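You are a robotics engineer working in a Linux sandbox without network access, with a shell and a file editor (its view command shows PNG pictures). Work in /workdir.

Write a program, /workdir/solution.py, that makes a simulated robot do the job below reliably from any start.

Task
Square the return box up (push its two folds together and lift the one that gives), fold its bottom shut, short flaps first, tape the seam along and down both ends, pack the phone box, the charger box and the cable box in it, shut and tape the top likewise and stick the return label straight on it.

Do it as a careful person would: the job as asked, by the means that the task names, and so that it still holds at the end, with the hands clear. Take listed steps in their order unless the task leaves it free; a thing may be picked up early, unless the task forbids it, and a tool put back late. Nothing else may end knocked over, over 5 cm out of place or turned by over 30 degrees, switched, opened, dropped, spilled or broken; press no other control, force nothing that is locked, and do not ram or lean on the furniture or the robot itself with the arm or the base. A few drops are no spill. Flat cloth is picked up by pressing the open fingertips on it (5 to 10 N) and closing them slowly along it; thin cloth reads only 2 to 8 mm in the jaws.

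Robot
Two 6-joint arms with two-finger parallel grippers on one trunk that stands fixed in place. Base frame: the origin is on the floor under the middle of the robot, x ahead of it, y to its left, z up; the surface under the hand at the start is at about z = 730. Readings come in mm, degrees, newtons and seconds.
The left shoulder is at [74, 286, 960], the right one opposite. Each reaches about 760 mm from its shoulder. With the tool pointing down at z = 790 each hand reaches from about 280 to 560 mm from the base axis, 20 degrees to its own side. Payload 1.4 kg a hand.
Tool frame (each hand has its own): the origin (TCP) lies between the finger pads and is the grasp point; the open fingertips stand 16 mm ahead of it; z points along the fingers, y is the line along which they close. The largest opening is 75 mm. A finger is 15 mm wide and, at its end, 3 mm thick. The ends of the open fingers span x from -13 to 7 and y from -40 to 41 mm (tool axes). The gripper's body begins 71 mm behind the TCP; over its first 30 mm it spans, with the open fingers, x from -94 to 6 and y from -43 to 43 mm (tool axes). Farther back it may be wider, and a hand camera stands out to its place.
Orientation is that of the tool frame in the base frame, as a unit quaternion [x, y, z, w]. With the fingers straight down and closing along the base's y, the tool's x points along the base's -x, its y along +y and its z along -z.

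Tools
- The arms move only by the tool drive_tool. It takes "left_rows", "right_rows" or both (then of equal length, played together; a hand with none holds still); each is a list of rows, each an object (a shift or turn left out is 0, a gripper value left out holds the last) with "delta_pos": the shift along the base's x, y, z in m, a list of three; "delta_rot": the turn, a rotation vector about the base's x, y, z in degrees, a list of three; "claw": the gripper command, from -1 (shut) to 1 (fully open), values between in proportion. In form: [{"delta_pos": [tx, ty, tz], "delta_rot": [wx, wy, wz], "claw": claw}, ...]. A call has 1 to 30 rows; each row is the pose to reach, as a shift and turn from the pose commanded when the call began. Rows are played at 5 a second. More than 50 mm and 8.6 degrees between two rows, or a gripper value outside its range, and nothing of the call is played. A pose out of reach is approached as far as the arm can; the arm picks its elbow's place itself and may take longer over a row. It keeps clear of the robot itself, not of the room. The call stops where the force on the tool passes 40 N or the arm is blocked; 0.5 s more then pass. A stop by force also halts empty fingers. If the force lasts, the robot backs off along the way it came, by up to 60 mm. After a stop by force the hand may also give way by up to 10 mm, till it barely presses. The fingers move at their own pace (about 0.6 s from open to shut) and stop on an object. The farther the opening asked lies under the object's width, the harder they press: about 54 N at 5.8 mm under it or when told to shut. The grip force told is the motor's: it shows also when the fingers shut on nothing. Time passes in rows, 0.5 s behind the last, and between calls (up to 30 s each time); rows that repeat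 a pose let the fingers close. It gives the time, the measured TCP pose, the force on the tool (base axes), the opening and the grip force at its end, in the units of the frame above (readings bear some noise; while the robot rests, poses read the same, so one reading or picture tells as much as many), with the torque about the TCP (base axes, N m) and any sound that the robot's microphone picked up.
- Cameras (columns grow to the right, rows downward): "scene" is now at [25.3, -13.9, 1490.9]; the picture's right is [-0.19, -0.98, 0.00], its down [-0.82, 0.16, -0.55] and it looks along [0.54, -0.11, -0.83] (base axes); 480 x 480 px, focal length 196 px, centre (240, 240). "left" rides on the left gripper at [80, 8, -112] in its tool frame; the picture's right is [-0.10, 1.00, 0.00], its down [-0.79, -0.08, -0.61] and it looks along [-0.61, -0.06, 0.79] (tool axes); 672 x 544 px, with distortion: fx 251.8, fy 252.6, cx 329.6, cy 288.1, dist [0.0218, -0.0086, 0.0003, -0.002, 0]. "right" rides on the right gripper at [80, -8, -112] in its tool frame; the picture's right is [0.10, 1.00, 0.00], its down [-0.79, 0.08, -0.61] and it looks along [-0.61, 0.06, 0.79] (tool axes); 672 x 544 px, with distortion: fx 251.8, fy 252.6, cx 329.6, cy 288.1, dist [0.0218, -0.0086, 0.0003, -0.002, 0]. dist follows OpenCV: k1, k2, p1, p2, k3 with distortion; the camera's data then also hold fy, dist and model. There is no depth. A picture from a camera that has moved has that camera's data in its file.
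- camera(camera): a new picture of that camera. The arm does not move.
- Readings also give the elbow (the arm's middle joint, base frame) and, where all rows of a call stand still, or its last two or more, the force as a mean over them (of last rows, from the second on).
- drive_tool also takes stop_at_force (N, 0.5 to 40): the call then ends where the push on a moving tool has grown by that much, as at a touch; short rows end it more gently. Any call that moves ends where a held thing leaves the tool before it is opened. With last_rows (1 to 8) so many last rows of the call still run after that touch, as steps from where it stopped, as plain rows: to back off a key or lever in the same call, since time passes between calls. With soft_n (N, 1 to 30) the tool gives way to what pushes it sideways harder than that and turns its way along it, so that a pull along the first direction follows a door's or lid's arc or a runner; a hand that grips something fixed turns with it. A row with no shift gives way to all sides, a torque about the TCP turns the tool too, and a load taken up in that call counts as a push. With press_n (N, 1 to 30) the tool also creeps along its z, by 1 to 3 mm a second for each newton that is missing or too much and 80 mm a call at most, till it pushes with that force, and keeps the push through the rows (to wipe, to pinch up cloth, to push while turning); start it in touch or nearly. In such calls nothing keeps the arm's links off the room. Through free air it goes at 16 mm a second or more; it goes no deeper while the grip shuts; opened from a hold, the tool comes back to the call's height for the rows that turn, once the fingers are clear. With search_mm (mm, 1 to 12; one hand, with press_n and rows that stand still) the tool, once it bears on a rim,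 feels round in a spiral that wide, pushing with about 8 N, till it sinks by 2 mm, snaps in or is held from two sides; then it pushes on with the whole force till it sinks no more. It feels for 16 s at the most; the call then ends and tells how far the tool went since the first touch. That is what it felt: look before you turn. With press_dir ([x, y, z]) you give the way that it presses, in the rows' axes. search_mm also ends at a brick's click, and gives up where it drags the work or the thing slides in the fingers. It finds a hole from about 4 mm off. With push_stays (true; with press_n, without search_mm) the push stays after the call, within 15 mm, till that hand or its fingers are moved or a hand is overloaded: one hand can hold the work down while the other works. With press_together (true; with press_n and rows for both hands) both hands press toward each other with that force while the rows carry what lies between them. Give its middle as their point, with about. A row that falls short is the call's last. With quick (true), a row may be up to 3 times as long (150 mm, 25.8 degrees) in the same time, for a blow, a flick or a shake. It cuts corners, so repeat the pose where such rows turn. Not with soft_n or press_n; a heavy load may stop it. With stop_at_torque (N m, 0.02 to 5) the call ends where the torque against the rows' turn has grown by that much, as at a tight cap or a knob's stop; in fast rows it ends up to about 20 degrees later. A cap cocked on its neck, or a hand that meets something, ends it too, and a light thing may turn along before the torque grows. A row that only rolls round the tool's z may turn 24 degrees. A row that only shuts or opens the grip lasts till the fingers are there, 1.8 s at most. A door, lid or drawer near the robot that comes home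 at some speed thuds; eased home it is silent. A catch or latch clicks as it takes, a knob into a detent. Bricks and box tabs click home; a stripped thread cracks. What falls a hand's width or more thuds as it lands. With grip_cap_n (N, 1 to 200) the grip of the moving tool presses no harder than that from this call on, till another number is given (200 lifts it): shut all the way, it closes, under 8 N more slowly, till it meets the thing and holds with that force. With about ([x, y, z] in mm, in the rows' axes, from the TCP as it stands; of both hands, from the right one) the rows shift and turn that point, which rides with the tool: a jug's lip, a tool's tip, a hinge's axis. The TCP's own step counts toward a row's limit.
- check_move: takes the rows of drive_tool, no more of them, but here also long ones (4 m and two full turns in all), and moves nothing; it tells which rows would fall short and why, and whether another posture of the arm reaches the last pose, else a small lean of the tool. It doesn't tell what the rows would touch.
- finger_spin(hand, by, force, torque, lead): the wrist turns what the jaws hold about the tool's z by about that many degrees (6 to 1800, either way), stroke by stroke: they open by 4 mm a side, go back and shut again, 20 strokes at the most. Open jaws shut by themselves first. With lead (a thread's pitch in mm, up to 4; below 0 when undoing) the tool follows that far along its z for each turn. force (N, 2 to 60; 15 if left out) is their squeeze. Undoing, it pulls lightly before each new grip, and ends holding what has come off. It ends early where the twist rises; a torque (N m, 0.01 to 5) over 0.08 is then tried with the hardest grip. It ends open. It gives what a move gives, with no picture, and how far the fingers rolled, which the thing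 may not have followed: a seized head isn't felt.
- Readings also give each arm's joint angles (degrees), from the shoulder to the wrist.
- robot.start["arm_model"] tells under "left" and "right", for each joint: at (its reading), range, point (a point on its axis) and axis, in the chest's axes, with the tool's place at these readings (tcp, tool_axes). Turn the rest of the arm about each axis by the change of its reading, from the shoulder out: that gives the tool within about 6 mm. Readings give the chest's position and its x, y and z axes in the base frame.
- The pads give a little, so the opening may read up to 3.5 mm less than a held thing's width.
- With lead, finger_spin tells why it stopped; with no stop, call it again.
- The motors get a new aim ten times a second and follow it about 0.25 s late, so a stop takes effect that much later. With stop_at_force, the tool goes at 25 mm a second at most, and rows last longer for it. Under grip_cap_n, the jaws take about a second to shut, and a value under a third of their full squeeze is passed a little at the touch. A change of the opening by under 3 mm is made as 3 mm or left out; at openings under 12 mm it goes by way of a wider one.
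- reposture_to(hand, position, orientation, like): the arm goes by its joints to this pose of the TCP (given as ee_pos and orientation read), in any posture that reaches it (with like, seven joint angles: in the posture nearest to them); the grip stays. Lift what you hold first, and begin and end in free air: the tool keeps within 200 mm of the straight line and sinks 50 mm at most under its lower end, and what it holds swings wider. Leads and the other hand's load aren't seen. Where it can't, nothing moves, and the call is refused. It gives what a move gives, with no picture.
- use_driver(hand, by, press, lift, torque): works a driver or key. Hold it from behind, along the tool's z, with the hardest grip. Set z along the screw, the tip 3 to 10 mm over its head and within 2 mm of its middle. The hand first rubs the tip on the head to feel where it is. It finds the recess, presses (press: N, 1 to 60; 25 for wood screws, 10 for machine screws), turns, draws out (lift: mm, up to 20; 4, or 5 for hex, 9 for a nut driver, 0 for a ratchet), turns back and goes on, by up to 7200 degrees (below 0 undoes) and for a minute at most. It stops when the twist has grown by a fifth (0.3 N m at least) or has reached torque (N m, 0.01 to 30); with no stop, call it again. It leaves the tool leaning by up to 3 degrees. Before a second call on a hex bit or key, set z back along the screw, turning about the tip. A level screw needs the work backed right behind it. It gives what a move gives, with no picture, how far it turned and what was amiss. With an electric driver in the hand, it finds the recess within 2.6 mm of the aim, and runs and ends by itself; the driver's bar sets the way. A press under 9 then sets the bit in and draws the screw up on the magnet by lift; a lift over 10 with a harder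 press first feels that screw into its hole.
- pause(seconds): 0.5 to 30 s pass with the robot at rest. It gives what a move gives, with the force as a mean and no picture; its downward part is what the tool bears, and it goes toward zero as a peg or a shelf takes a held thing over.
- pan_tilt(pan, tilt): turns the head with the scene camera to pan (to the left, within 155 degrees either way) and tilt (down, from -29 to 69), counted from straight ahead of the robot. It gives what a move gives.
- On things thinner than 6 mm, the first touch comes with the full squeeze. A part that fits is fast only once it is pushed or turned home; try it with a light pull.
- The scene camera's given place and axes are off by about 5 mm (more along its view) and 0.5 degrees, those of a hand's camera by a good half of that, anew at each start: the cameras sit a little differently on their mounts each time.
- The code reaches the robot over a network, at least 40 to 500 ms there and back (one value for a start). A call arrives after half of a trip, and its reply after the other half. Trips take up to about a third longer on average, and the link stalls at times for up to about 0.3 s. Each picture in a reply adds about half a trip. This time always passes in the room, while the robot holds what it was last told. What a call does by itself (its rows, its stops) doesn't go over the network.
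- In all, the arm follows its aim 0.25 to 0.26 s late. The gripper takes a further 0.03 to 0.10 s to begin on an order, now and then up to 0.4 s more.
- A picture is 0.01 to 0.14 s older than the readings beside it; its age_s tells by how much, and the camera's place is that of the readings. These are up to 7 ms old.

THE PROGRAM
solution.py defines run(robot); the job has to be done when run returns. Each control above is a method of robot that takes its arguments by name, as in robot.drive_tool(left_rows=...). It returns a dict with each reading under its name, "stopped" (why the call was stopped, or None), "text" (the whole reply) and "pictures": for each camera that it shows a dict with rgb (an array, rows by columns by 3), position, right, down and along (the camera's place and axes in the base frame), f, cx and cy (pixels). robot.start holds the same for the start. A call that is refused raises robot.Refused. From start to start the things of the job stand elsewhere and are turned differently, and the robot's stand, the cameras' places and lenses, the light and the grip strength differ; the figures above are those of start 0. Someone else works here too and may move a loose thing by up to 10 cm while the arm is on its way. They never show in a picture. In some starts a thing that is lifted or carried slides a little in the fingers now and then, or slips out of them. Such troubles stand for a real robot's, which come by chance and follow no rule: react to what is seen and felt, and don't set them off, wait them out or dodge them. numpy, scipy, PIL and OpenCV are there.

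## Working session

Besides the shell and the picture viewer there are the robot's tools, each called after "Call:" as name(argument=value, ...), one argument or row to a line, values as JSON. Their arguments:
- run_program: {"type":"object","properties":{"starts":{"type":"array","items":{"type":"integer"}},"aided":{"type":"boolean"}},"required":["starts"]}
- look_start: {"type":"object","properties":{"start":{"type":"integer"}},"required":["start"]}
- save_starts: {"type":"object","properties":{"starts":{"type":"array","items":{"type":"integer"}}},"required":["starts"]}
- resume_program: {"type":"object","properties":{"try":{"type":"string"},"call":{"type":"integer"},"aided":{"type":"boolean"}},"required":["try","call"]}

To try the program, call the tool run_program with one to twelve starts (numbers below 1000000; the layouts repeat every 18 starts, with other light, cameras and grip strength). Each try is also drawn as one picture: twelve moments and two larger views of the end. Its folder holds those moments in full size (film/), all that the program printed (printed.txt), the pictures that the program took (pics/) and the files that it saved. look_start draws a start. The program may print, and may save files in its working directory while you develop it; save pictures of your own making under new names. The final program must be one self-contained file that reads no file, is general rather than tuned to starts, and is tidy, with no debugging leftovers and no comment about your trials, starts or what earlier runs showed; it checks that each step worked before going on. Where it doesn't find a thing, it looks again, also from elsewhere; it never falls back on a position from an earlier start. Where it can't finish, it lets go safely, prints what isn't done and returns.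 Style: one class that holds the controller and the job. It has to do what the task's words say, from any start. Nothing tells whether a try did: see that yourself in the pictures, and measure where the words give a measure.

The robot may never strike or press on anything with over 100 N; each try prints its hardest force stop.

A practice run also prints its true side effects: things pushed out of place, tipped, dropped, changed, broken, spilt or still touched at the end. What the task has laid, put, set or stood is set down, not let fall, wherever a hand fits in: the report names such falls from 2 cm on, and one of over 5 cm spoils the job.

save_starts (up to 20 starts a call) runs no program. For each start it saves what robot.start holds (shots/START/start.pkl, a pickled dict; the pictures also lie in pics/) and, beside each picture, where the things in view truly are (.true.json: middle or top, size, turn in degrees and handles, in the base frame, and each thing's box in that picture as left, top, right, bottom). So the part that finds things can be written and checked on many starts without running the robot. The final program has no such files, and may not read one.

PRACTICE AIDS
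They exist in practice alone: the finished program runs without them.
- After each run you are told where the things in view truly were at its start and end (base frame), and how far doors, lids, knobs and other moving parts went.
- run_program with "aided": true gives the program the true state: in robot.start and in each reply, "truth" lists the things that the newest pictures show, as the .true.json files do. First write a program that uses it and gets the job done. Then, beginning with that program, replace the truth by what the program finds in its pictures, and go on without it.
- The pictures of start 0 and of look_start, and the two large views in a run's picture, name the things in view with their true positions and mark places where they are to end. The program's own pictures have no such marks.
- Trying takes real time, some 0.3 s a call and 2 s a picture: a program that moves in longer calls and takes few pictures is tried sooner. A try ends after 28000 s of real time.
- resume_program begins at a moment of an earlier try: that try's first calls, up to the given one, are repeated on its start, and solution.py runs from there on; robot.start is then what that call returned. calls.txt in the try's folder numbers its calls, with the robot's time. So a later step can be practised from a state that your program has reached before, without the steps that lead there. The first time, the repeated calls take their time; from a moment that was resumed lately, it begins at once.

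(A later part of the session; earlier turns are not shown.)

```bash
cd /workdir && cat src/f_box.py
```

```text
    # ------------------------------------------------------------ the box
    def expect(self, hand, limit, what):
        if np.linalg.norm(self.miss(hand)) > limit:
            raise RuntimeError(f"the {hand} hand lost {what}")

    def see_box(self):
        self.watch()
        self.look("box")

    def approach(self, **spots):
        """Bring the hands to spots by the box."""
        for hand, spot in spots.items():
            self.travel(hand, spot)
        self.confirm_box()

    def confirm_box(self):
        """Make sure that the box is still where it was last seen."""
        known = self.things["box"].copy()
        for cameras in (["scene"], CAMERAS):
            with contextlib.suppress(RuntimeError):
                if self.look("box", cameras) < 18:
                    self.things["box"] = known
                    return
            self.things["box"] = known.copy()
        raise RuntimeError("the box has been moved")

    def bring_box(self, goal, slack=(25, 8)):
        """Bring the box to within the slack (mm, degrees) of a goal, if it is not there."""
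        if self.sealed or self.stance == "lying":
            return self.slide("box", goal, (slack[0], 180))
        for _ in range(4):
            if near(self.things["box"], goal, slack):
                return
            self.draw_box(goal)
        raise RuntimeError("the box does not come to its place")

    def draw_box(self, goal):
        """Draw the open box toward the goal by one of its long flaps."""
        start = self.things["box"][:3].copy()
        from_above = Spot(np.array([-45, -77, 58.0]), frame(0.9 * X + 0.2 * Y - Z, -X), TCP, 45)
        grasps = [from_above] * int(self.flap("near") < LEANING) + [long_spot(1, self.flap("far")), long_spot(-1, self.flap("near"))]
        for part, grasp in itertools.product((1, 0.5), grasps):
            way = start + np.outer(np.linspace(0, part, 20), np.r_[goal[:2] - start[:2], wrap(goal[2] - start[2])])
            if self.can_reach("left", [self.rim(above(grasp, 0, back), state) for state in way[::19] for back in (0, 55)], self.obstacles(but=["box"])):
                break
        else:
            raise RuntimeError("the box is out of reach")
        self.approach(left=self.rim(above(grasp, 10, 55)))
        self.pinch("left", self.rim(grasp))
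        self.go(step=12, turn=3, left=[self.rim(grasp._replace(opening=0), state) for state in way[1:]])
        self.things["box"][:3] = way[-1]
        self.unpinch("left", 0, 55)
        self.see_box()

    def square_up(self):
        """Push the flat carton's two folds together and lift the right one over, till the carton stays open as a tube."""
        self.clear_table()
        self.slide("box", SQUARING, (15, 6))
        self.move_gun(GUN_STAND, (25, 8))
        self.see_box()
        flat = self.things["box"].copy()
        stop = Spot(-169 * X + 2 * Z, frame(sin(56) * X - cos(56) * Z, -Y), opening=0)
        fork = Spot(174 * X + 2 * Z, turned(-10 * Z) @ frame(-sin(48) * X - cos(48) * Z, -Y), TIP - 3 * Y, 6)

        def fold(angle, push=TCP):
            return on(flat, fork._replace(point=25 * X + 4 * Z + 140 * (cos(angle) * X + sin(angle) * Z), at=TIP + 5 * Y, push=push))

        self.approach(left=on(flat, moved(stop, -16 * X + 45 * Z)), right=on(flat, moved(fork, 16 * X + 45 * Z)))
        self.go(step=15, left=on(flat, moved(stop, -12 * X + 3 * Z)), right=on(flat, moved(fork, 12 * X + 3 * Z)))
        for away, inward, down in ((12, 0, 2), (12, 0, 2), (0, 1, 2.5), (0, 6, 3)):
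            self.go(rows=4, left=on(flat, moved(stop, -away * X, push=inward * X - down * Z)),
                    right=on(flat, moved(fork, away * X, push=-inward * X - 1.5 * Z)))
            self.note("touch")
        for angle, force in ((12, 10), (15, 14), (30, 12), (50, 7), (70, 5), (90, 4), (108, 4)):
            chord = force * unit((190 + 140 * cos(angle)) * X + 140 * sin(angle) * Z)
            self.go(step=10, rows=3, left=on(flat, stop._replace(push=chord[0] * X - 2.5 * Z)), right=fold(angle, -chord))
            self.note("sq", angle)
            if angle >= 30:
                self.expect("right", 30, "the carton's fold")
        self.go(rows=4, left=on(flat, stop), right=fold(110, -8 * Z))
        self.go(left=[on(flat, moved(stop, -away * X + rise * Z)) for away, rise in ((25, 30), (90, 85), (160, 140))])
        for angle, force in ((125, 6), (144, 4), (144, 4), (125, 2), (105, 1), (95, 0)):
            self.go(step=10, rows=3, right=fold(angle, -force * Z))
        self.shift("right", 60 * heading(flat[2]) + 40 * Z, step=10)
        self.things["box"][:4] = *(flat[:2] - 95 * heading(flat[2])[:2]), flat[2], 85
        self.see_box()

    def stand_up(self):
        """Pinch the lying box's upper near flap, hang the box from it and stand it with that end up."""
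        place, goal, deep, swivel = (LYING, FILLING, 50, -22) if self.bottom_shut else (SQUARED, FOLDING, 116, 0)
        self.bring_box(place, (45, 180))
        state = self.things["box"].copy()
        hinge = 70 * cos(state[3]) * X - 46 * Y + (6 + 140 * sin(state[3])) * Z

        def tool(pitch):
            return frame(cos(pitch) * Y - sin(pitch) * Z, X) @ turned(swivel * Y)

        def arc(angle, pitch=80, rise=0):
            return on(goal, Spot(np.hypot(144, 104 + deep) * (sin(angle) * Y + cos(angle) * Z) - 72 * Y + rise * Z, tool(pitch), TCP, None, 0.6 * Z))

        axes, droop = tool(38), state[7]
        edge = hinge - 70 * (cos(droop) * Y + sin(droop) * Z) - 2 * Z
        bite = Spot(edge + 15 * axes[:, 2] + 13 * axes[:, 1] * np.sign(axes[2, 1]), axes, TCP, 66)
        self.approach(right=on(state, above(bite, 35, 55)))
        self.go(step=15, right=[on(state, above(bite, 0, back)) for back in (52, 0)])
        self.grip("right", 0, 40)
        self.note("at")
        lifted = Spot(hinge - 43 * Y + 60 * Z, axes, TCP, 0)
        self.go(rows=8, right=on(state, lifted))
        self.note("bite")
        if not 1 < self.grip("right", 0, 40) < 8:
            raise RuntimeError("the fingers missed the flap")
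        hung = Spot(lifted.point + 20 * Y + (25 if self.bottom_shut else 55) * Z, tool(48), TCP, None, 1.3 * Z)
        self.go(step=12, right=on(state, hung))
        self.go(step=15, turn=4, right=arc(6, 78, 15)._replace(push=1.3 * Z))
        self.go(step=10, right=[arc(angle) for angle in np.linspace(6, np.degrees(np.arctan2(144, 104 + deep)), 4)])
        self.go(rows=2, right=self.aim["right"]._replace(push=TCP))
        self.grip("right", 26)
        self.stance, self.things["box"] = "standing", np.r_[goal, state[3], 0, 0, 0, 0]
        self.go(right=on(goal, Spot(62 * Y + (149 + deep) * Z, tool(68), TCP)))
        self.see_box()

    def rim(self, spot, state=None):
        """A spot given from the middle of the standing box's rim, in the base frame. A skewed box is taken as squared up on its near wall."""
        if state is None:
            x, y, yaw, skew = self.things["box"][:4]
            state = np.array([x, y, yaw]) + 72 * (heading(yaw + 90) - heading(yaw + skew))
        return on(state, spot, TABLE + (90 if self.bottom_shut else 158))

    def flap(self, name):
        return self.things["box"][4 + FLAPS.index(name)]

    def set_flaps(self, **angles):
        for name, angle in angles.items():
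            self.things["box"][4 + FLAPS.index(name)] = angle

    def pinch(self, hand, spot):
        """Close the fingers on a flap."""
        self.go(step=20, **{hand: spot})
        if not 1 < self.grip(hand, 0) < 8:
            raise RuntimeError("the fingers missed the flap")

    def unpinch(self, hand, rise=25, back=60):
        self.go(rows=2, **{hand: self.aim[hand]._replace(push=TCP, opening=None)})
        self.grip(hand, 30)
        self.go(**{hand: above(self.aim[hand]._replace(opening=None), rise, back)})

    def press_short(self, side, upto, holder):
        """Push a short flap over with closed fingers, while the other hand steadies the box."""
        hand, angles = OTHER[holder], np.arange(0, upto + 1, 5)
        pushes = [short_spot(side, angle, force=np.interp(angle, (0, 25, 40, 65, 95), (0, 5, 6, 6, 4.3))) for angle in angles]
        brace = side * heading(self.things["box"][2])
        holds = [self.aim[holder]._replace(opening=0, push=np.interp(angle, (0, 20, 45, 75), (0, 3.4, 3, 0)) * brace) for angle in angles]
        self.go(rows=2, **{hand: [self.rim(spot) for spot in pushes], holder: holds})
        self.note("short")
        self.expect(hand, 20, "the short flap")

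    def crease_right(self):
        """Overbend the right flap, so that it stays leaning in."""
        steady = self.rim(Spot(np.array([-45, -72, 58.0]), frame(X - Z, -X), TCP, 45))
        self.approach(left=above(steady, 25, 60), right=self.rim(moved(short_spot(1, 0, 22, lean=0.45), 10 * X + 50 * Z)))
        self.pinch("left", steady)
        self.go(step=20, right=self.rim(short_spot(1, 0, 18)))
        self.press_short(1, 105, "left")
        self.go(right=[self.rim(short_spot(1, angle)) for angle in (100, 85, 70, 55)] + [self.rim(short_spot(1, 0, -20, 100, lean=0.35))])
        self.unpinch("left")
        self.things["box"][:4] = *self.rim(Spot(TCP, np.eye(3))).point[:2], self.things["box"][2], 90
        self.set_flaps(right=55)

    def fold_shorts(self):
        """Fold the left flap in, and hold both short flaps down under the right hand's open fingers."""
        steady = self.rim(Spot(np.array([45, -72, 58.0]), frame(0.3 * X - Z, -X), TCP, 45))
        self.approach(right=above(steady, 60), left=self.rim(above(short_spot(-1, 0, 25), 50)))
        self.go(step=20, left=self.rim(short_spot(-1, 0, 25)))
        self.pinch("right", steady)
        self.press_short(-1, 100, "right")
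        self.go(left=[self.rim(short_spot(-1, 100, rho=rho, force=245 / rho)) for rho in (50, 44, 38)])
        self.unpinch("right", 55, 0)
        astride = [moved(short_spot(1, angle, force=np.interp(angle, (50, 100), (0, 3.4)), lean=0.45), 77 * Y - 38 * X, opening=OPEN)
                   for angle in range(30, 101, 5)]
        self.go(right=[self.rim(spot) for spot in (above(astride[0], 55), *astride)])
        hold = Spot(30 * Y - 2 * Z, astride[0].axes, push=-6.9 * Z)
        self.go(step=15, left=moved(self.aim["left"], 70 * Z - 60 * heading(self.things["box"][2]), push=TCP), right=self.rim(hold))
        self.note("held")
        self.expect("right", 20, "the short flaps")
        self.set_flaps(left=100, right=100)

    def fold_long(self, side, goal):
        """Pinch a long flap (-1 near, 1 far) at its left end, overbend it, and draw the box by it to the goal."""
        name = "near" if side < 0 else "far"
        ready = self.rim(above(long_spot(side, self.flap(name)), 0, 55))
        self.travel("left", ready) if side < 0 else self.approach(left=ready)
        self.pinch("left", self.rim(long_spot(side, self.flap(name))))
        self.note("pinched")
        self.go(left=[self.rim(long_spot(side, angle)._replace(opening=0, push=-3 * Z)) for angle in np.linspace(self.flap(name), 76, 17)[1:]])
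        self.note("long")
        if np.linalg.norm(self.miss("left")) > 20:
            self.go(rows=6, left=self.rim(long_spot(side, self.flap(name))._replace(opening=0)))
            raise RuntimeError(f"the {name} flap does not fold in")
        self.set_flaps(**{name: 76})
        if side < 0:
            self.shift("right", 100 * Z, step=25)
            self.watch("right")
        else:
            self.go(rows=15, left=self.aim["left"])
        leaning = [long_spot(side, angle)._replace(opening=0) for angle in np.linspace(76, 42, 6)[1:]]
        self.go(left=[self.rim(spot) for spot in leaning])
        self.go(step=10, turn=3, left=self.rim(leaning[-1], goal))
        self.things["box"][:3] = goal
        self.set_flaps(left=86, right=86, **{name: 42})
        self.unpinch("left", 0, 55)

    def crease(self):
        """Fold the upper flaps in, the short ones first, so far that they stay leaning in."""
        if self.flap("near") < LEANING:
            self.bring_box(FOLDING)
            if self.flap("right") < 30:
                self.crease_right()
                self.see_box()
            if self.flap("right") < 30:
                raise RuntimeError("the right flap springs back")
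            self.fold_shorts()
            self.fold_long(-1, FOLDING)
            self.see_box()
        if self.flap("far") < LEANING < self.flap("near"):
            self.bring_box(FOLDING, (40, 12))
            self.fold_long(1, TAPING)
            self.see_box()
        if min(self.things["box"][4:]) < LEANING:
            raise RuntimeError("a flap springs back")

    # ------------------------------------------------------------ the tape
    def roller(self, along, rise, tilt, onward=0, down=0):
        """The gun's roller so far along the seam from right to left and so high over the top, pushing on and down."""
        origin, axes = self.in_hand("right")
        gun = frame(-Y, sin(tilt) * X - cos(tilt) * Z)
        return self.rim(Spot(self.trim - along * X + (6 + rise) * Z, gun @ axes.T, origin + axes @ ROLLER, None, -onward * X - down * Z))

    def roll(self, *pose, feel=TCP, step=10, **options):
        """Lead the roller on and steer it over the seam. Along feel it bears on the box, which tells where that face is."""
        self.go(step=step, right=self.roller(*pose), **options)
        miss = self.miss("right") @ turned(self.things["box"][2] * Z)
        self.note("roll", pose, self.trim.round())
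        self.trim += np.clip(miss * feel - 0.6 * (miss + self.trim) * Y, -10, 10)

    def hold_longs(self):
        """Press both long flaps shut under the left hand's two fingertips."""
        def hold(rise, opening=OPEN, force=0, along=-60):
            return self.rim(Spot(along * X + (8 + rise) * Z, frame(sin(42) * X - cos(42) * Z, -X), np.array([3, 0, 16.0]), opening, -force * Z))

        self.approach(left=hold(85, along=-80))
        self.go(step=15, left=[hold(60), hold(35)])
        self.go(left=[hold(35 - 33 * t, OPEN - 32 * t, 8 * t) for t in np.linspace(0, 1, 10)[1:]] + [hold(2, 39, 9), hold(2, 36, 10), hold(2, 32, 10.3)])
        self.note("hold")
        self.expect("left", 20, "the long flaps")
        self.set_flaps(left=92, right=92, near=88, far=88)

    def tape(self):
        """Lay one strip of tape up the right end, along the seam and down the left end, and cut it."""
        tail = 46 if self.bottom_shut else 57
        self.move_gun(GUN_STAND, (25, 8))
        self.take("gun", lambda: ("right", gun_grasp(-48, 0, 12, 0)))
        self.shift("right", 200 * Z, step=20)
        self.trim[:] = 0
        self.travel("right", self.roller(-160, 44, -20))
        self.go(right=self.roller(-160, -26, -20))
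        self.hold_longs()
        self.note("ready")
        self.look("gun", ["right"])
        if np.linalg.norm(self.things["gun"][:3]) > 10 or np.linalg.norm(self.things["gun"][3:]) > 6:
            raise RuntimeError("the tape gun has slid in the fingers")
        self.confirm_box()
        self.roll(-135, 2 - tail, -20, step=25)
        self.roll(-120, -tail, -20, rows=3)
        self.roll(-107, -tail, -20, 4.5, rows=8)
        for pose in ((-107, -30, -20, 4.5, -1), (-107, -14, -20, 4, -1), (-108, 0, -20, 2.5, -1), (-100, 15, -20, 1.2), (-86, 16, -18, 0.8), (-82, 13, -16, 0.8, 3.5)):
            self.roll(*pose, rows=4)
        self.roll(-72, 13, -15, 1, 5.5, rows=4, feel=Z)
        for pose in ((-40, 13, -10, 1, 6), (0, 13, -5, 1, 7)):
            self.roll(*pose, rows=3)
        aside = Spot(np.array([-40, 52, 6.0]), frame(sin(65) * heading(-40) - cos(65) * Z, -heading(-40)) @ turned(-45 * Z), opening=0)
        self.go(rows=6, left=self.aim["left"]._replace(push=TCP))
        self.shift("left", 30 * Z - 30 * heading(self.things["box"][2]))
        self.go(left=self.rim(moved(aside, 35 * Z - 20 * X)))
        self.go(step=10, left=self.rim(above(aside, 4)))
        self.go(rows=2, left=[self.rim(aside._replace(push=-force * Z)) for force in (5, 9)])
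        self.roll(45, 13, 15, 0, 6)
        self.roll(82, 13, 35, 0, 5, feel=Z)
        self.go(left=self.rim(aside._replace(push=-11 * Z - 2 * X)))
        for pose in ((100, 13, 37, 0, 3), (112, 4, 38, 0, 1.5), (113, -12, 42, -1, 1.5), (111, -20, 46, -4, 1.5)):
            self.roll(*pose, rows=3)
        self.roll(111, -30, 50, -6, 1.5, step=6)
        self.roll(111, -tail, 50, -6.5, 1.5, step=6)
        self.heard.clear()
        for tilt in (44, 38, 32):
            self.roll(110, -tail, tilt, -6.5, 1.2, turn=3)
            if "snap" in self.heard:
                break
        self.roll(130, 2 - tail, 32, rows=4)
        self.roll(122, 50, 15)
        self.go(rows=4, left=self.rim(aside))
        self.shift("left", 50 * Z - 20 * heading(self.things["box"][2]))
        self.go(right=self.roller(-100, 84, 0))
        self.travel("right", above(self.holding("right", GUN_STAND), 200))
        self.lower("right", GUN_STAND)
        self.shift("right", 110 * Z)

    def taped(self):
        """Whether the cameras show tape all along the seam and well down both ends."""
        self.watch("left")
        self.assume("right", END_VIEW)
        self.look("box")
        views = [self.picture(camera) for camera in CAMERAS]
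        faces = [(Z, [(along, 0, 6) for along in range(-90, 91, 15)])] + [(side * X, [(99 * side, 0, 6 - down) for down in (10, 18, 26, 34)]) for side in (-1, 1)]
        for normal, points in faces:
            middle, turn = pose_of(self.rim(Spot(TCP, np.eye(3), TCP)))
            points = middle + (np.array(points)[:, None] + np.outer((-52, 52, -9, 9), Y)) @ turn.T
            facing = [view for view in views if unit(self.eye(view)[0] - points.mean((0, 1))) @ turn @ normal > 0.35]
            orange = np.ma.masked_invalid([sample(view.tones, project(view, self.eye(view), points)) @ [1, -1, 0] for view in facing]).reshape(-1, len(points), 4)
            more = (orange[..., 2:] - orange[..., :2].mean(-1, keepdims=True)).mean(0).filled(0)
            self.note("tape", len(facing), more.min(1).round(2))
            if more.min() < 0.13:
                return False
        return True

    def seal(self):
        """Shut the creased flaps and tape them."""
        if min(self.things["box"][6:]) < 80 or not self.taped():
            self.bring_box(TAPING, (30, 7))
            self.tape()
        if not self.taped():
            raise RuntimeError("the tape does not cover the seam and both ends")
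        self.sealed, self.things["box"][3:] = True, 90

    # ------------------------------------------------------------ turning and packing
    def lay_down(self):
        """Hang the box between two fingertips near its open end, so that it swings over, and set it on its far wall."""
        def tips(share, height, away=0, squeeze=0):
            ahead, bear = cos(38) * Y - sin(38) * Z, 0.13 * squeeze * Z * (height > 102)
            aslant = frame(cos(24) * ahead - sin(24) * X, np.cross(ahead, X)) @ turned(12 * Z)
            left = Spot(-(99 + away) * X + height * Z, frame(sin(74) * X - cos(74) * Z, -X), np.array([-11, 0, 16.0]), 0, bear + squeeze * X)
            right = Spot((99 + away) * X + height * Z, aslant, np.array([6, 3, 16.0]), 0, bear - squeeze * X)
            return [on(start + share * (LYING - start), spot) for spot in (left, right)]

        def play(pairs, **options):
            self.go(left=[pair[0] for pair in pairs], right=[pair[1] for pair in pairs], **options)

        self.bring_box(TAPING, (35, 180))
        start = self.things["box"][:3] - 55 * heading(self.things["box"][2] + 90)
        self.approach(**dict(zip(HANDS, tips(0, 125, 42))))
        play([tips(0, 102 + rise, away) for rise, away in ((5, 28), (0, 15), (0, 8), (0, 2))], rows=2)
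        play([tips(0, 102, 0, 5)] * 2, rows=5)
        self.note("hung")
        play([tips(share, np.interp(share, np.linspace(0, 1, 5), (102, 142, 169, 182, 179)), 0, 5) for share in np.linspace(0, 1, 17)[1:]], rows=2)
        play([tips(1, 128, 0, 5)], step=4)
        self.note("down")
        play([tips(1, 128)], rows=4)
        self.stance, self.bottom_shut, self.sealed = "lying", True, False
        self.things["box"] = np.r_[LYING + 14 * heading(LYING[2] + 90), 90, 0, 0, 0, 0]
        play([tips(1, 128 + rise, away) for rise, away in ((0, 15), (30, 30), (70, 45))])
        self.see_box()

    def pack(self, name):
        """Put an item into the open box."""
        def choose():
            grasp = self.packing_grasp(name)
            if not grasp:
                raise RuntimeError(f"the {name} cannot be taken where it lies")
            return "left", grasp

        def place(turn):
            origin, axes = self.in_hand("left")
            return np.array([*self.rim(Spot(u * X + w * Y, axes)).point[:2], self.things["box"][2] + turn - bearing(axes[0])])

        def over(turn):
            return self.holding("left", place(turn), TABLE + 184)

        u, w, turns, floor = PACKING[name][2:]
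        self.bring_box(FILLING, (20, 8))
        if not self.packing_grasp(name):
            self.clear_table()
        self.take(name, choose)
        self.shift("left", HOVER * Z, step=20)
        turn = max(turns, key=lambda turn: self.leeway("left", over(turn)))
        self.travel("left", over(turn))
        self.note("over")
        self.look("box")
        self.go(left=over(turn))
        self.lower("left", place(turn), TABLE + floor, ITEMS[name][1] + 8)
        self.note("packed")
        self.shift("left", (175 - floor) * Z, step=25)
        del self.things[name]

    # ------------------------------------------------------------ the label
    def label_fits(self, place, swivel):
        """Whether, with the box at this place and the fingers turned so far on the label, it can be peeled and stuck."""
        others = self.obstacles(but=["box", "label"])
        return (self.can_reach("left", [self.rim(spot, place) for spot in laying(swivel)[::2]], self.obstacles(but=["box"]))
                and self.can_reach("right", [self.rim(dab(*pose), place) for pose in ((45, 24, 14), (39, 0, 60), (-45, 24, 14))], others)
                and self.can_reach("left", peeling(self.things["label"], swivel), others + self.parts("box", True, np.r_[place, self.things["box"][3:]])))

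    def plan_label(self):
        """A place for the box and a turn of the fingers on the label that leave room for the errors of sliding."""
        state = self.things["box"]
        places = map(np.array, itertools.product(range(390, 500, 15), range(-330, -140, 20), state[2:3]))
        plans = sorted(itertools.product(places, range(-30, 31, 5)), key=lambda plan: np.linalg.norm(plan[0] - state[:3]) + 4 * abs(plan[1]))
        for place, swivel in plans:
            if all(self.label_fits(place + off, swivel) for off in (TCP, 12 * Y + 6 * Z, 12 * X, -12 * X - 6 * Z)) and self.room_round("box", [np.r_[place, state[3:]]]) > 25:
                return place
        raise RuntimeError("no hand can bring the label to the box")

    def peel_label(self):
        """Slide the box out of the way, pinch the end of the label that stands out from its feeder, and draw it off."""
        self.see_box()
        self.look("label")
        for _ in range(5):
            swivels = [swivel for swivel in range(-30, 31, 5) if self.label_fits(self.things["box"][:3], swivel)]
            if not swivels:
                self.bring_box(self.plan_label(), (14, 180))
                self.watch()
                continue
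            swivel = min(swivels[1:-1] or swivels, key=abs)
            self.travel("left", peeling(self.things["label"], swivel)[0])
            if self.look("label") < 15:
                break
        else:
            raise RuntimeError("the label is out of reach")
        path = peeling(self.things["label"], swivel)
        self.go(step=20, left=path[1])
        drift = -0.7 * self.miss("left")
        self.note("before")
        self.go(step=8, left=[moved(spot, drift) for spot in path[2:4]])
        self.note("in")
        if self.grip("left", 0) > 3:
            raise RuntimeError("the fingers missed the label")
        self.swivel, self.things["feeder"] = swivel, self.things.pop("label")
        self.go(step=8, left=path[4:])

    def lay_label(self):
        """Let the label's hanging end down on the box, pin it there and draw the fingers out from under it."""
        self.travel("left", self.rim(laying(self.swivel)[0]))
        self.things["label"] = self.things["feeder"].copy()
        if self.measure("label", [self.picture("scene")], 10, 8) > FITS:
            self.swivel, self.things["label"] = None, self.things.pop("feeder")
            raise RuntimeError("the label has stayed on its feeder")
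        del self.things["label"]
        self.look("box", ["scene", "right"])
        path = [self.rim(spot) for spot in laying(self.swivel)]
        self.go(left=path[1])
        drift = -0.7 * self.miss("left")
        self.note("over")
        self.go(step=5, turn=3, left=[moved(spot, drift) for spot in path[2:6]])
        self.note("laid")
        self.things["sticker"] = np.array([*self.rim(dab(0, 0)).point[:2], self.things["box"][2]])
        self.travel("right", self.rim(dab(39, 0, 60)))
        self.go(step=15, right=self.rim(dab(39, 0, 4)))
        self.go(rows=4, right=self.rim(dab(39, 0, 0, 5)))
        self.swivel = None
        self.go(rows=4, left=path[6])
        self.go(step=5, left=path[7:11])
        self.go(left=path[11])
        self.shift("right", 60 * Z)

    def press_label(self):
        """Press the label down all over, and see that it lies straight on the top."""
        self.watch("left")
        self.travel("right", self.rim(dab(39, 0, 60)))
        places = ((39, 0), (0, 0), (-39, 0), (-45, -24), (-45, 24), (0, 24), (0, -24), (45, -24), (45, 24))
        self.go(rows=2, right=[self.rim(dab(*place, *touch)) for place in places for touch in ((14,), (2,), (0, 7), (0, 7), (2,), (14,))])
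        self.shift("right", 60 * Z)
        self.see_box()
        self.look("sticker")
        self.labelled = near(self.things["sticker"], np.array([*self.rim(dab(0, 0)).point[:2], self.things["box"][2]]), (30, 8))
```

```bash
cd /workdir && ./mk s1
```

```text
1943 solution.py
```

Call:
run_program(
  starts=[0,1,2,3,4,5,6,7,8,9,10,13],
  aided=true,
)

```text
start 0: the program ran to its end; ended at 1264 s after 632 calls; force stops 0; side effects: none; picture: runs/112_start0/film.png
truly, at the start (base frame, mm): phone box middle [428.0, 156.0, 745.0], turned 108.0 degrees; return box inside top [496.0, -292.0, 803.0], turned -90.0 degrees; charger box middle [393.0, -133.0, 747.0], turned 3.0 degrees; cable box middle [475.0, 35.0, 743.0], turned -9.0 degrees; return label middle [695.0, -27.0, 805.0], turned -95.0 degrees; return box left bottom flap middle [459.0, -267.0, 738.0], turned to 0.0 degrees (shut 90.0, open 0.0); return box front bottom flap middle [455.0, -292.0, 732.0], turned to 0.0 degrees (shut 90.0, open 0.0); return box left wall middle [536.0, -267.0, 738.0], turned to 2.0 degrees (shut 90.0, open 0.0); return box back bottom flap middle [454.0, -432.0, 741.0], turned to 0.0 degrees (shut 90.0, open 0.0); return box right bottom flap middle [458.0, -457.0, 734.0], turned to -0.0 degrees (shut 90.0, open 0.0); return box back wall middle [535.0, -432.0, 741.0], turned to 178.0 degrees (shut 90.0, open 0.0); return box left top flap middle [613.0, -267.0, 738.0], turned to 0.0 degrees (shut 90.0, open 0.0); return box front top flap middle [617.0, -292.0, 732.0], turned to 0.0 degrees (shut 90.0, open 0.0); return box back top flap middle [617.0, -432.0, 741.0], turned to 0.0 degrees (shut 90.0, open 0.0)
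truly, at the end (base frame, mm): return box middle [483.0, -100.0, 777.0], turned -48.0 degrees; return label middle [450.0, -136.0, 825.0], turned -139.0 degrees; red tape gun middle [517.0, -648.0, 759.0], turned 6.0 degrees
truly, parts that move: return box left bottom flap turns from 90 (shut) to 0 (open) degrees: 0 at the start, 0 to 116.9 on the way, 89.7 at the end; return box front bottom flap turns from 90 (shut) to 0 (open) degrees: 0 at the start, -0.9 to 90.3 on the way, 90 at the end; return box left wall turns from 90 (shut) to 0 (open) degrees: 2 at the start, 2 to 135 on the way, 89.8 at the end; return box back bottom flap turns from 90 (shut) to 0 (open) degrees: 0 at the start, -28.9 to 90.1 on the way, 90 at the end; return box right bottom flap turns from 90 (shut) to 0 (open) degrees: -0 at the start, -0 to 106 on the way, 89.7 at the end; return box back wall turns from 90 (shut) to 0 (open) degrees: 178 at the start, 45 to 178 on the way, 90.2 at the end; return box left top flap turns from 90 (shut) to 0 (open) degrees: 0 at the start, 0 to 103.3 on the way, 89.7 at the end; return box front top flap turns from 90 (shut) to 0 (open) degrees: 0 at the start, -19.5 to 89.9 on the way, 89.9 at the end
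@ survey0 0 gauge [-0.9 -2.7  0.2] share 0.89
@ square_up0 53 look#23 box  445 -177 -85 2 0 0 0 0 | err -2 0 0 | exp -20 37 -5 | 0.93 227
@ stand_up0 178 @ crease0 196 @ seal0 265 @ lay_down0 330 @ stand_up1 348 look#70 box  481 -131 -77 90 -3 1 0 -3 | err 19 3 12 180 -3 1 -1 -3 | exp 1 0 0 | 0.99 73
@ phone0 366 @ charger0 383 @ cable0 400 @ crease1 417 @ seal1 502 @ peel_label0 568 @ lay_label0 586 @ press_label0 600 @ put_gun_back0 616 The box is folded, packed, taped and labelled.
end 632 t1264 cpu 54 pics 132 13:18:57 13:50:59

start 1: the program ran to its end; ended at 1306 s after 663 calls; force stops 0; side effects: none; picture: runs/112_start1/film.png
truly, at the start (base frame, mm): return box middle [358.0, -168.0, 732.0], turned -122.0 degrees; phone box middle [478.0, 89.0, 745.0], turned -159.0 degrees; return box inside top [325.0, -147.0, 803.0], turned -122.0 degrees; charger box middle [328.0, 98.0, 747.0], turned -152.0 degrees; cable box middle [525.0, 236.0, 743.0], turned -3.0 degrees; return label middle [622.0, 25.0, 805.0], turned -89.0 degrees; return box left wall middle [371.0, -147.0, 738.0], turned to 2.0 degrees (shut 90.0, open 0.0); return box left top flap middle [437.0, -188.0, 738.0], turned to 0.0 degrees (shut 90.0, open 0.0); return box front top flap middle [427.0, -211.0, 732.0], turned to 0.0 degrees (shut 90.0, open 0.0); return box left bottom flap middle [306.0, -106.0, 738.0], turned to 0.0 degrees (shut 90.0, open 0.0); return box back wall middle [283.0, -286.0, 741.0], turned to 178.0 degrees (shut 90.0, open 0.0); return box front bottom flap middle [289.0, -125.0, 732.0], turned to 0.0 degrees (shut 90.0, open 0.0); return box back top flap middle [352.0, -330.0, 741.0], turned to 0.0 degrees (shut 90.0, open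 0.0); return box back bottom flap middle [215.0, -243.0, 741.0], turned to 0.0 degrees (shut 90.0, open 0.0); label feeder middle [648.0, 26.0, 767.0], turned -89.0 degrees; red tape gun middle [462.0, -545.0, 759.0], turned -10.0 degrees
truly, at the end (base frame, mm): return box middle [485.0, -162.0, 777.0], turned -49.0 degrees; return label middle [453.0, -197.0, 825.0], turned -139.0 degrees; red tape gun middle [460.0, -548.0, 759.0], turned -10.0 degrees; return box back top flap middle [404.0, -233.0, 823.0], turned to 90.0 degrees (shut 90.0, open 0.0); return box back wall middle [377.0, -257.0, 777.0], turned to 90.2 degrees (shut 90.0, open 0.0); return box front top flap middle [458.0, -185.0, 823.0], turned to 90.0 degrees (shut 90.0, open 0.0)
truly, parts that move: return box left wall turns from 90 (shut) to 0 (open) degrees: 2 at the start, 2 to 135 on the way, 89.8 at the end; return box left top flap turns from 90 (shut) to 0 (open) degrees: 0 at the start, 0 to 103.3 on the way, 89.7 at the end; return box front top flap turns from 90 (shut) to 0 (open) degrees: 0 at the start, -20.4 to 90.1 on the way, 90 at the end; return box left bottom flap turns from 90 (shut) to 0 (open) degrees: 0 at the start, 0 to 118 on the way, 89.7 at the end; return box back wall turns from 90 (shut) to 0 (open) degrees: 178 at the start, 45 to 178 on the way, 90.2 at the end; return box front bottom flap turns from 90 (shut) to 0 (open) degrees: 0 at the start, -0.6 to 90.3 on the way, 90 at the end; return box back top flap turns from 90 (shut) to 0 (open) degrees: 0 at the start, -10.8 to 90.3 on the way, 90 at the end; return box back bottom flap turns from 90 (shut) to 0 (open) degrees: 0 at the start, -28 to 90.2 on the way, 90 at the end
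@ survey0 0 gauge [-0.1 -0.6  0.4] share 0.87
@ square_up0 53 @ stand_up0 149 @ crease0 167 @ seal0 236 @ lay_down0 301 @ stand_up1 319 look#64 box  470 -128 -76 90 -3 1 2 -3 | err 18 4 12 180 -3 1 2 -4 | exp 2 0 1 | 0.94 78
@ phone0 337   ! 343 drive_tool [('stopped', 'stopped in row 4 (left hand): the held thing left the tool; the commanded pose is now the measured one')]
TROUBLE 345 RuntimeError('stopped in row 4 (left hand): the held thing left the tool; the commanded pose is now the measured one') ['pack:1591', 'shift:592', 'go:545', 'play:574']
   review 0.88 s 90 -1 1 1 2; 0.85 s 90 -1 1 1 2; l[-2 0 0] w21.9 r[0 0 2] w47.6
@ phone1 361 @ charger0 378 @ cable0 395 @ crease1 412 @ seal1 496   ! 502 drive_tool [('stopped', 'stopped in row 6 (right hand): the held thing left the tool; the commanded pose is now the measured one')]
TROUBLE 504 RuntimeError('stopped in row 6 (right hand): the held thing left the tool; the commanded pose is now the measured one') ['tape:1471', 'shift:592', 'go:545', 'play:574']
   review 0.91 s 90 83 85 40 42; 0.90 s 90 83 85 40 42; l[-1 2 0] w51.7 r[1 0 4] w21.9
@ seal2 520 @ peel_label0 584 @ lay_label0 617 @ press_label0 631 @ put_gun_back0 647 The box is folded, packed, taped and labelled.
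end 663 t1306 cpu 60 pics 140 13:18:58 13:51:35

start 2: the program ran to its end; ended at 1229 s after 641 calls; force stops 0; side effects: none; picture: runs/112_start2/film.png
truly, at the start (base frame, mm): return box middle [369.0, -13.0, 732.0], turned -125.0 degrees; phone box middle [421.0, 278.0, 745.0], turned -112.0 degrees; return box inside top [337.0, 10.0, 803.0], turned -125.0 degrees; charger box middle [587.0, -27.0, 747.0], turned -16.0 degrees; cable box middle [544.0, 250.0, 743.0], turned -77.0 degrees; return label middle [682.0, 88.0, 805.0], turned -92.0 degrees; return box left bottom flap middle [320.0, 53.0, 738.0], turned to 0.0 degrees (shut 90.0, open 0.0); return box right top flap middle [337.0, -192.0, 734.0], turned to -0.0 degrees (shut 90.0, open 0.0); return box front bottom flap middle [303.0, 34.0, 732.0], turned to 0.0 degrees (shut 90.0, open 0.0); red tape gun middle [539.0, -512.0, 759.0], turned 33.0 degrees; return box back top flap middle [355.0, -174.0, 741.0], turned to 0.0 degrees (shut 90.0, open 0.0); return box left wall middle [384.0, 8.0, 738.0], turned to 2.0 degrees (shut 90.0, open 0.0); return box right wall middle [274.0, -148.0, 734.0], turned to 2.0 degrees (shut 90.0, open 0.0); return box back wall middle [288.0, -127.0, 741.0], turned to 178.0 degrees (shut 90.0, open 0.0); return box left top flap middle [447.0, -37.0, 738.0], turned to 0.0 degrees (shut 90.0, open 0.0); return box right bottom flap middle [211.0, -103.0, 734.0], turned to -0.0 degrees (shut 90.0, open 0.0)
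truly, at the end (base frame, mm): return box middle [482.0, -100.0, 777.0], turned -48.0 degrees; return label middle [450.0, -138.0, 825.0], turned -139.0 degrees; red tape gun middle [537.0, -514.0, 759.0], turned 33.0 degrees
truly, parts that move: return box left bottom flap turns from 90 (shut) to 0 (open) degrees: 0 at the start, 0 to 116.7 on the way, 89.7 at the end; return box right top flap turns from 90 (shut) to 0 (open) degrees: -0 at the start, -0 to 104.8 on the way, 89.7 at the end; return box front bottom flap turns from 90 (shut) to 0 (open) degrees: 0 at the start, -0.6 to 90.3 on the way, 90 at the end; return box back top flap turns from 90 (shut) to 0 (open) degrees: 0 at the start, -11.1 to 90.2 on the way, 90 at the end; return box left wall turns from 90 (shut) to 0 (open) degrees: 2 at the start, 2 to 135 on the way, 89.8 at the end; return box right wall turns from 90 (shut) to 0 (open) degrees: 2 at the start, 2 to 135 on the way, 89.8 at the end; return box back wall turns from 90 (shut) to 0 (open) degrees: 178 at the start, 45 to 178 on the way, 90.2 at the end; return box left top flap turns from 90 (shut) to 0 (open) degrees: 0 at the start, 0 to 103.3 on the way, 89.7 at the end
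@ survey0 0 gauge [ 0.1  2.2 -0.1] share 0.87
@ square_up0 53 @ stand_up0 150 @ crease0 168 @ seal0 237 @ lay_down0 302 look#63 box  448 -137 -75 90 0 -16 0 1 | err 1 -3 1 180 0 -16 -1 1 | exp 36 11 0 | 0.79 313
@ stand_up1 320 look#66 box  446 -136 -76 90 -2 -16 3 -3 | err 19 4 12 180 -2 -16 1 -3 | exp 2 -1 1 | 0.98 93
@ phone0 338 @ charger0 355 @ cable0 373 TROUBLE 378 RuntimeError('the fingers missed the cable') ['pack:1590', 'take:1003']
   review 0.85 s 90 -2 1 1 1; 0.81 s 90 -2 1 0 1; l[-1 0 0] w22.0 r[0 0 1] w47.6
@ cable1 394 @ crease1 425 @ seal1 511 @ peel_label0 577 @ lay_label0 595 @ press_label0 609 @ put_gun_back0 625 The box is folded, packed, taped and labelled.
end 641 t1229 cpu 57 pics 135 13:18:59 13:50:22

start 3: the program ran to its end; ended at 847 s after 466 calls; force stops 0; side effects: none; picture: runs/112_start3/film.png
truly, at the start (base frame, mm): phone box middle [564.0, 112.0, 745.0], turned -26.0 degrees; return box inside top [482.0, -200.0, 803.0], turned -119.0 degrees; charger box middle [406.0, -47.0, 747.0], turned -159.0 degrees; cable box middle [563.0, -55.0, 743.0], turned -8.0 degrees; return label middle [701.0, -34.0, 805.0], turned -94.0 degrees; return box back bottom flap middle [379.0, -303.0, 741.0], turned to 0.0 degrees (shut 90.0, open 0.0); return box front bottom flap middle [445.0, -180.0, 732.0], turned to 0.0 degrees (shut 90.0, open 0.0); return box right bottom flap middle [370.0, -327.0, 734.0], turned to -0.0 degrees (shut 90.0, open 0.0); return box left bottom flap middle [461.0, -160.0, 738.0], turned to 0.0 degrees (shut 90.0, open 0.0); return box back wall middle [450.0, -342.0, 741.0], turned to 178.0 degrees (shut 90.0, open 0.0); return box left wall middle [529.0, -197.0, 738.0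], turned to 2.0 degrees (shut 90.0, open 0.0); return box back top flap middle [522.0, -381.0, 741.0], turned to 0.0 degrees (shut 90.0, open 0.0); return box left top flap middle [597.0, -234.0, 738.0], turned to 0.0 degrees (shut 90.0, open 0.0)
truly, at the end (base frame, mm): return box middle [363.0, -199.0, 846.0], turned -49.0 degrees; phone box middle [332.0, 209.0, 745.0], turned 0.0 degrees; return box inside top [417.0, -152.0, 886.0], turned -49.0 degrees; charger box middle [464.0, 211.0, 747.0], turned 90.0 degrees; cable box middle [554.0, 228.0, 743.0], turned -89.0 degrees; return label middle [701.0, -34.0, 805.0], turned -94.0 degrees; return box left wall middle [354.0, -79.0, 846.0], turned to 89.9 degrees (shut 90.0, open 0.0); return box left top flap middle [354.0, -79.0, 769.0], turned to 0.0 degrees (shut 90.0, open 0.0); return box left bottom flap middle [377.0, -106.0, 888.0], turned to 89.9 degrees (shut 90.0, open 0.0); return box front bottom flap middle [390.0, -175.0, 892.0], turned to 90.3 degrees (shut 90.0, open 0.0); return box front top flap middle [364.0, -198.0, 765.0], turned to 1.5 degrees (shut 90.0, open 0.0); return box back bottom flap middle [445.0, -128.0, 892.0], turned to 90.2 degrees (shut 90.0, open 0.0); return box back wall middle [471.0, -104.0, 846.0], turned to 90.1 degrees (shut 90.0, open 0.0); return box back top flap middle [471.0, -104.0, 765.0], turned to 0.1 degrees (shut 90.0, open 0.0); return box right bottom flap middle [458.0, -198.0, 888.0], turned to 89.9 degrees (shut 90.0, open 0.0); red tape gun middle [387.0, -542.0, 759.0], turned 47.0 degrees
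truly, parts that move: return box back bottom flap turns from 90 (shut) to 0 (open) degrees: 0 at the start, -28.9 to 90.3 on the way, 90.2 at the end; return box front bottom flap turns from 90 (shut) to 0 (open) degrees: 0 at the start, -0.5 to 90.3 on the way, 90.3 at the end; return box right bottom flap turns from 90 (shut) to 0 (open) degrees: -0 at the start, -0 to 110.9 on the way, 89.9 at the end; return box left bottom flap turns from 90 (shut) to 0 (open) degrees: 0 at the start, 0 to 117 on the way, 89.9 at the end; return box back wall turns from 90 (shut) to 0 (open) degrees: 178 at the start, 45 to 178 on the way, 90.1 at the end; return box left wall turns from 90 (shut) to 0 (open) degrees: 2 at the start, 2 to 135 on the way, 89.9 at the end; return box back top flap turns from 90 (shut) to 0 (open) degrees: 0 at the start, -1.2 to 2.1 on the way, 0.1 at the end; return box left top flap turns from 90 (shut) to 0 (open) degrees: 0 at the start, 0 to 0 on the way, 0 at the end
ow the measured one')]
TROUBLE 272 RuntimeError('stopped in row 23 (right hand): the held thing left the tool; the commanded pose is now the measured one') ['tape:1473', 'travel:663', 'go:545', 'play:574']
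   review 0.97 s 90 84 83 39 41; 0.93 s 90 84 83 39 41; l[-1 1 1] w51.7 r[-1 0 0] w22.0
@ seal1 288 @ lay_down0 400   ! 401 drive_tool [('left hand out of reach, approached as far as the arm can', "row 29 (row 29: the arm would meet the robot's body; short by 5.0 mm and 1.0 degrees)")]
TROUBLE 403 RuntimeError('left hand out of reach, approached as far as the arm can') ['approach:1221', 'travel:663', 'go:545', 'play:574']
  ! 407 drive_tool [('left hand out of reach, approached as far as the arm can', "row 1 (row 1: the arm would meet the robot's body; short by 10.0 mm and 0.0 degrees)")]
   review 0.97 s 90 90 90 90 90; 0.50 l 90 0 0 0 0; l[-1 1 1] w22.0 r[0 0 1] w74.9
@ lay_down1 421   ! 422 drive_tool [('left hand out of reach, approached as far as the arm can', "row 30 (row 30: the arm would meet the robot's body; short by 16.0 mm and 4.0 degrees)")]
TROUBLE 424 RuntimeError('left hand out of reach, approached as far as the arm can') ['approach:1221', 'travel:663', 'go:545', 'play:574']
  ! 428 drive_tool [('left hand out of reach, approached as far as the arm can', "row 1 (row 1: the arm would meet the robot's body; short by 13.0 mm and 0.0 degrees)")]
   review 0.97 s 90 90 90 90 90; 0.47 l 90 0 0 0 0; l[-1 1 0] w44.1 r[1 0 2] w74.9
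@ lay_down2 442   ! 443 drive_tool [('left hand out of reach, approached as far as the arm can', "row 30 (row 30: the arm would meet the robot's body; short by 18.0 mm and 4.0 degrees)")]
TROUBLE 445 RuntimeError('left hand out of reach, approached as far as the arm can') ['approach:1221', 'travel:663', 'go:545', 'play:574']
  ! 449 drive_tool [('left hand out of reach, approached as far as the arm can', "row 1 (row 1: the arm would meet the robot's body; short by 13.0 mm and 0.0 degrees)")]
   review 0.97 s 90 90 90 90 90; 0.49 l 90 0 0 0 0; l[-1 2 1] w65.9 r[1 0 2] w74.9
@ lay_down3 463   ! 464 drive_tool [('left hand out of reach, approached as far as the arm can', "row 29 (row 29: the arm would meet the robot's body; short by 12.0 mm and 2.0 degrees)")]
TROUBLE 466 RuntimeError('left hand out of reach, approached as far as the arm can') ['approach:1221', 'travel:663', 'go:545', 'play:574']
ERR 466 KeyboardInterrupt() [('script', 1943), ('work', 1727), ('attempt', 1922)]
end 466 t847 cpu 58 pics 93 13:19:34 13:39:38

start 4: the program ran to its end; ended at 1144 s after 619 calls; force stops 0; side effects: none; picture: runs/112_start4/film.png
truly, at the start (base frame, mm): return box middle [341.0, -73.0, 732.0], turned -82.0 degrees; phone box middle [506.0, 110.0, 745.0], turned 86.0 degrees; return box inside top [302.0, -79.0, 803.0], turned -82.0 degrees; charger box middle [549.0, -111.0, 747.0], turned -92.0 degrees; cable box middle [376.0, 122.0, 743.0], turned -51.0 degrees; return label middle [632.0, 188.0, 805.0], turned -57.0 degrees; return box back wall middle [361.0, -211.0, 741.0], turned to 178.0 degrees (shut 90.0, open 0.0); return box back top flap middle [442.0, -200.0, 741.0], turned to 0.0 degrees (shut 90.0, open 0.0); return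 box back bottom flap middle [281.0, -223.0, 741.0], turned to 0.0 degrees (shut 90.0, open 0.0); return box left wall middle [337.0, -48.0, 738.0], turned to 2.0 degrees (shut 90.0, open 0.0); return box front top flap middle [421.0, -61.0, 732.0], turned to 0.0 degrees (shut 90.0, open 0.0); return box front bottom flap middle [260.0, -85.0, 732.0], turned to 0.0 degrees (shut 90.0, open 0.0); return box left top flap middle [414.0, -37.0, 738.0], turned to 0.0 degrees (shut 90.0, open 0.0); return box left bottom flap middle [261.0, -59.0, 738.0], turned to 0.0 degrees (shut 90.0, open 0.0); red tape gun middle [473.0, -407.0, 759.0], turned 5.0 degrees; label feeder middle [654.0, 203.0, 767.0], turned -57.0 degrees
truly, at the end (base frame, mm): return box middle [479.0, -97.0, 777.0], turned -47.0 degrees; return label middle [445.0, -138.0, 825.0], turned -136.0 degrees; red tape gun middle [469.0, -409.0, 759.0], turned 4.0 degrees; return box back top flap middle [401.0, -172.0, 823.0], turned to 89.9 degrees (shut 90.0, open 0.0)
truly, parts that move: return box back wall turns from 90 (shut) to 0 (open) degrees: 178 at the start, 45 to 178 on the way, 90.2 at the end; return box back top flap turns from 90 (shut) to 0 (open) degrees: 0 at the start, -11.3 to 90.2 on the way, 89.9 at the end; return box back bottom flap turns from 90 (shut) to 0 (open) degrees: 0 at the start, -27.9 to 90.3 on the way, 90 at the end; return box left wall turns from 90 (shut) to 0 (open) degrees: 2 at the start, 2 to 135 on the way, 89.8 at the end; return box front top flap turns from 90 (shut) to 0 (open) degrees: 0 at the start, -18.5 to 90 on the way, 89.9 at the end; return box front bottom flap turns from 90 (shut) to 0 (open) degrees: 0 at the start, -0.6 to 90.3 on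 the way, 90 at the end; return box left top flap turns from 90 (shut) to 0 (open) degrees: 0 at the start, 0 to 103.3 on the way, 89.7 at the end; return box left bottom flap turns from 90 (shut) to 0 (open) degrees: 0 at the start, 0 to 117.2 on the way, 89.7 at the end
@ survey0 0 gauge [ 1.4 -1.4  0.4] share 0.85
@ square_up0 53 look#33 box  416 -42 -87 86 1 3 -3 0 | err 21 -1 12 0 1 3 -3 0 | exp -5 -3 3 | 0.95 318
@ stand_up0 165 @ crease0 183 @ seal0 252 @ lay_down0 317 @ stand_up1 335 look#66 box  464 -133 -73 90 -2 1 -3 1 | err 19 5 12 180 -2 1 -4 1 | exp 1 -1 0 | 0.97 80
@ phone0 353 @ charger0 370 @ cable0 387 @ crease1 404 @ seal1 489 @ peel_label0 555 @ lay_label0 573 @ press_label0 587 @ put_gun_back0 603 The box is folded, packed, taped and labelled.
end 619 t1144 cpu 56 pics 128 13:19:38 13:47:40

start 5: the program ran to its end; ended at 1330 s after 681 calls; force stops 0; side effects: none; picture: runs/112_start5/film.png
truly, at the start (base frame, mm): phone box middle [298.0, -109.0, 745.0], turned 94.0 degrees; return box inside top [457.0, -273.0, 803.0], turned -72.0 degrees; charger box middle [418.0, -69.0, 747.0], turned -60.0 degrees; cable box middle [571.0, -59.0, 743.0], turned -82.0 degrees; return label middle [655.0, -45.0, 805.0], turned -90.0 degrees; return box left bottom flap middle [413.0, -261.0, 738.0], turned to 0.0 degrees (shut 90.0, open 0.0); return box front bottom flap middle [417.0, -286.0, 732.0], turned to 0.0 degrees (shut 90.0, open 0.0); return box left wall middle [487.0, -237.0, 738.0], turned to 2.0 degrees (shut 90.0, open 0.0); return box back bottom flap middle [461.0, -419.0, 741.0], turned to 0.0 degrees (shut 90.0, open 0.0); return box left top flap middle [561.0, -213.0, 738.0], turned to 0.0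 degrees (shut 90.0, open 0.0); return box front top flap middle [572.0, -236.0, 732.0], turned to 0.0 degrees (shut 90.0, open 0.0); return box back wall middle [538.0, -394.0, 741.0], turned to 178.0 degrees (shut 90.0, open 0.0); return box back top flap middle [615.0, -369.0, 741.0], turned to 0.0 degrees (shut 90.0, open 0.0)
truly, at the end (base frame, mm): return box middle [485.0, -225.0, 777.0], turned -48.0 degrees; return label middle [455.0, -261.0, 825.0], turned -139.0 degrees; return box back top flap middle [405.0, -298.0, 823.0], turned to 89.9 degrees (shut 90.0, open 0.0); return box right top flap middle [473.0, -319.0, 819.0], turned to 89.7 degrees (shut 90.0, open 0.0); return box back wall middle [379.0, -322.0, 777.0], turned to 90.2 degrees (shut 90.0, open 0.0); return box left top flap middle [391.0, -228.0, 819.0], turned to 89.7 degrees (shut 90.0, open 0.0); return box right wall middle [497.0, -345.0, 777.0], turned to 89.8 degrees (shut 90.0, open 0.0); return box front top flap middle [459.0, -249.0, 823.0], turned to 89.9 degrees (shut 90.0, open 0.0); red tape gun middle [516.0, -650.0, 759.0], turned 33.0 degrees
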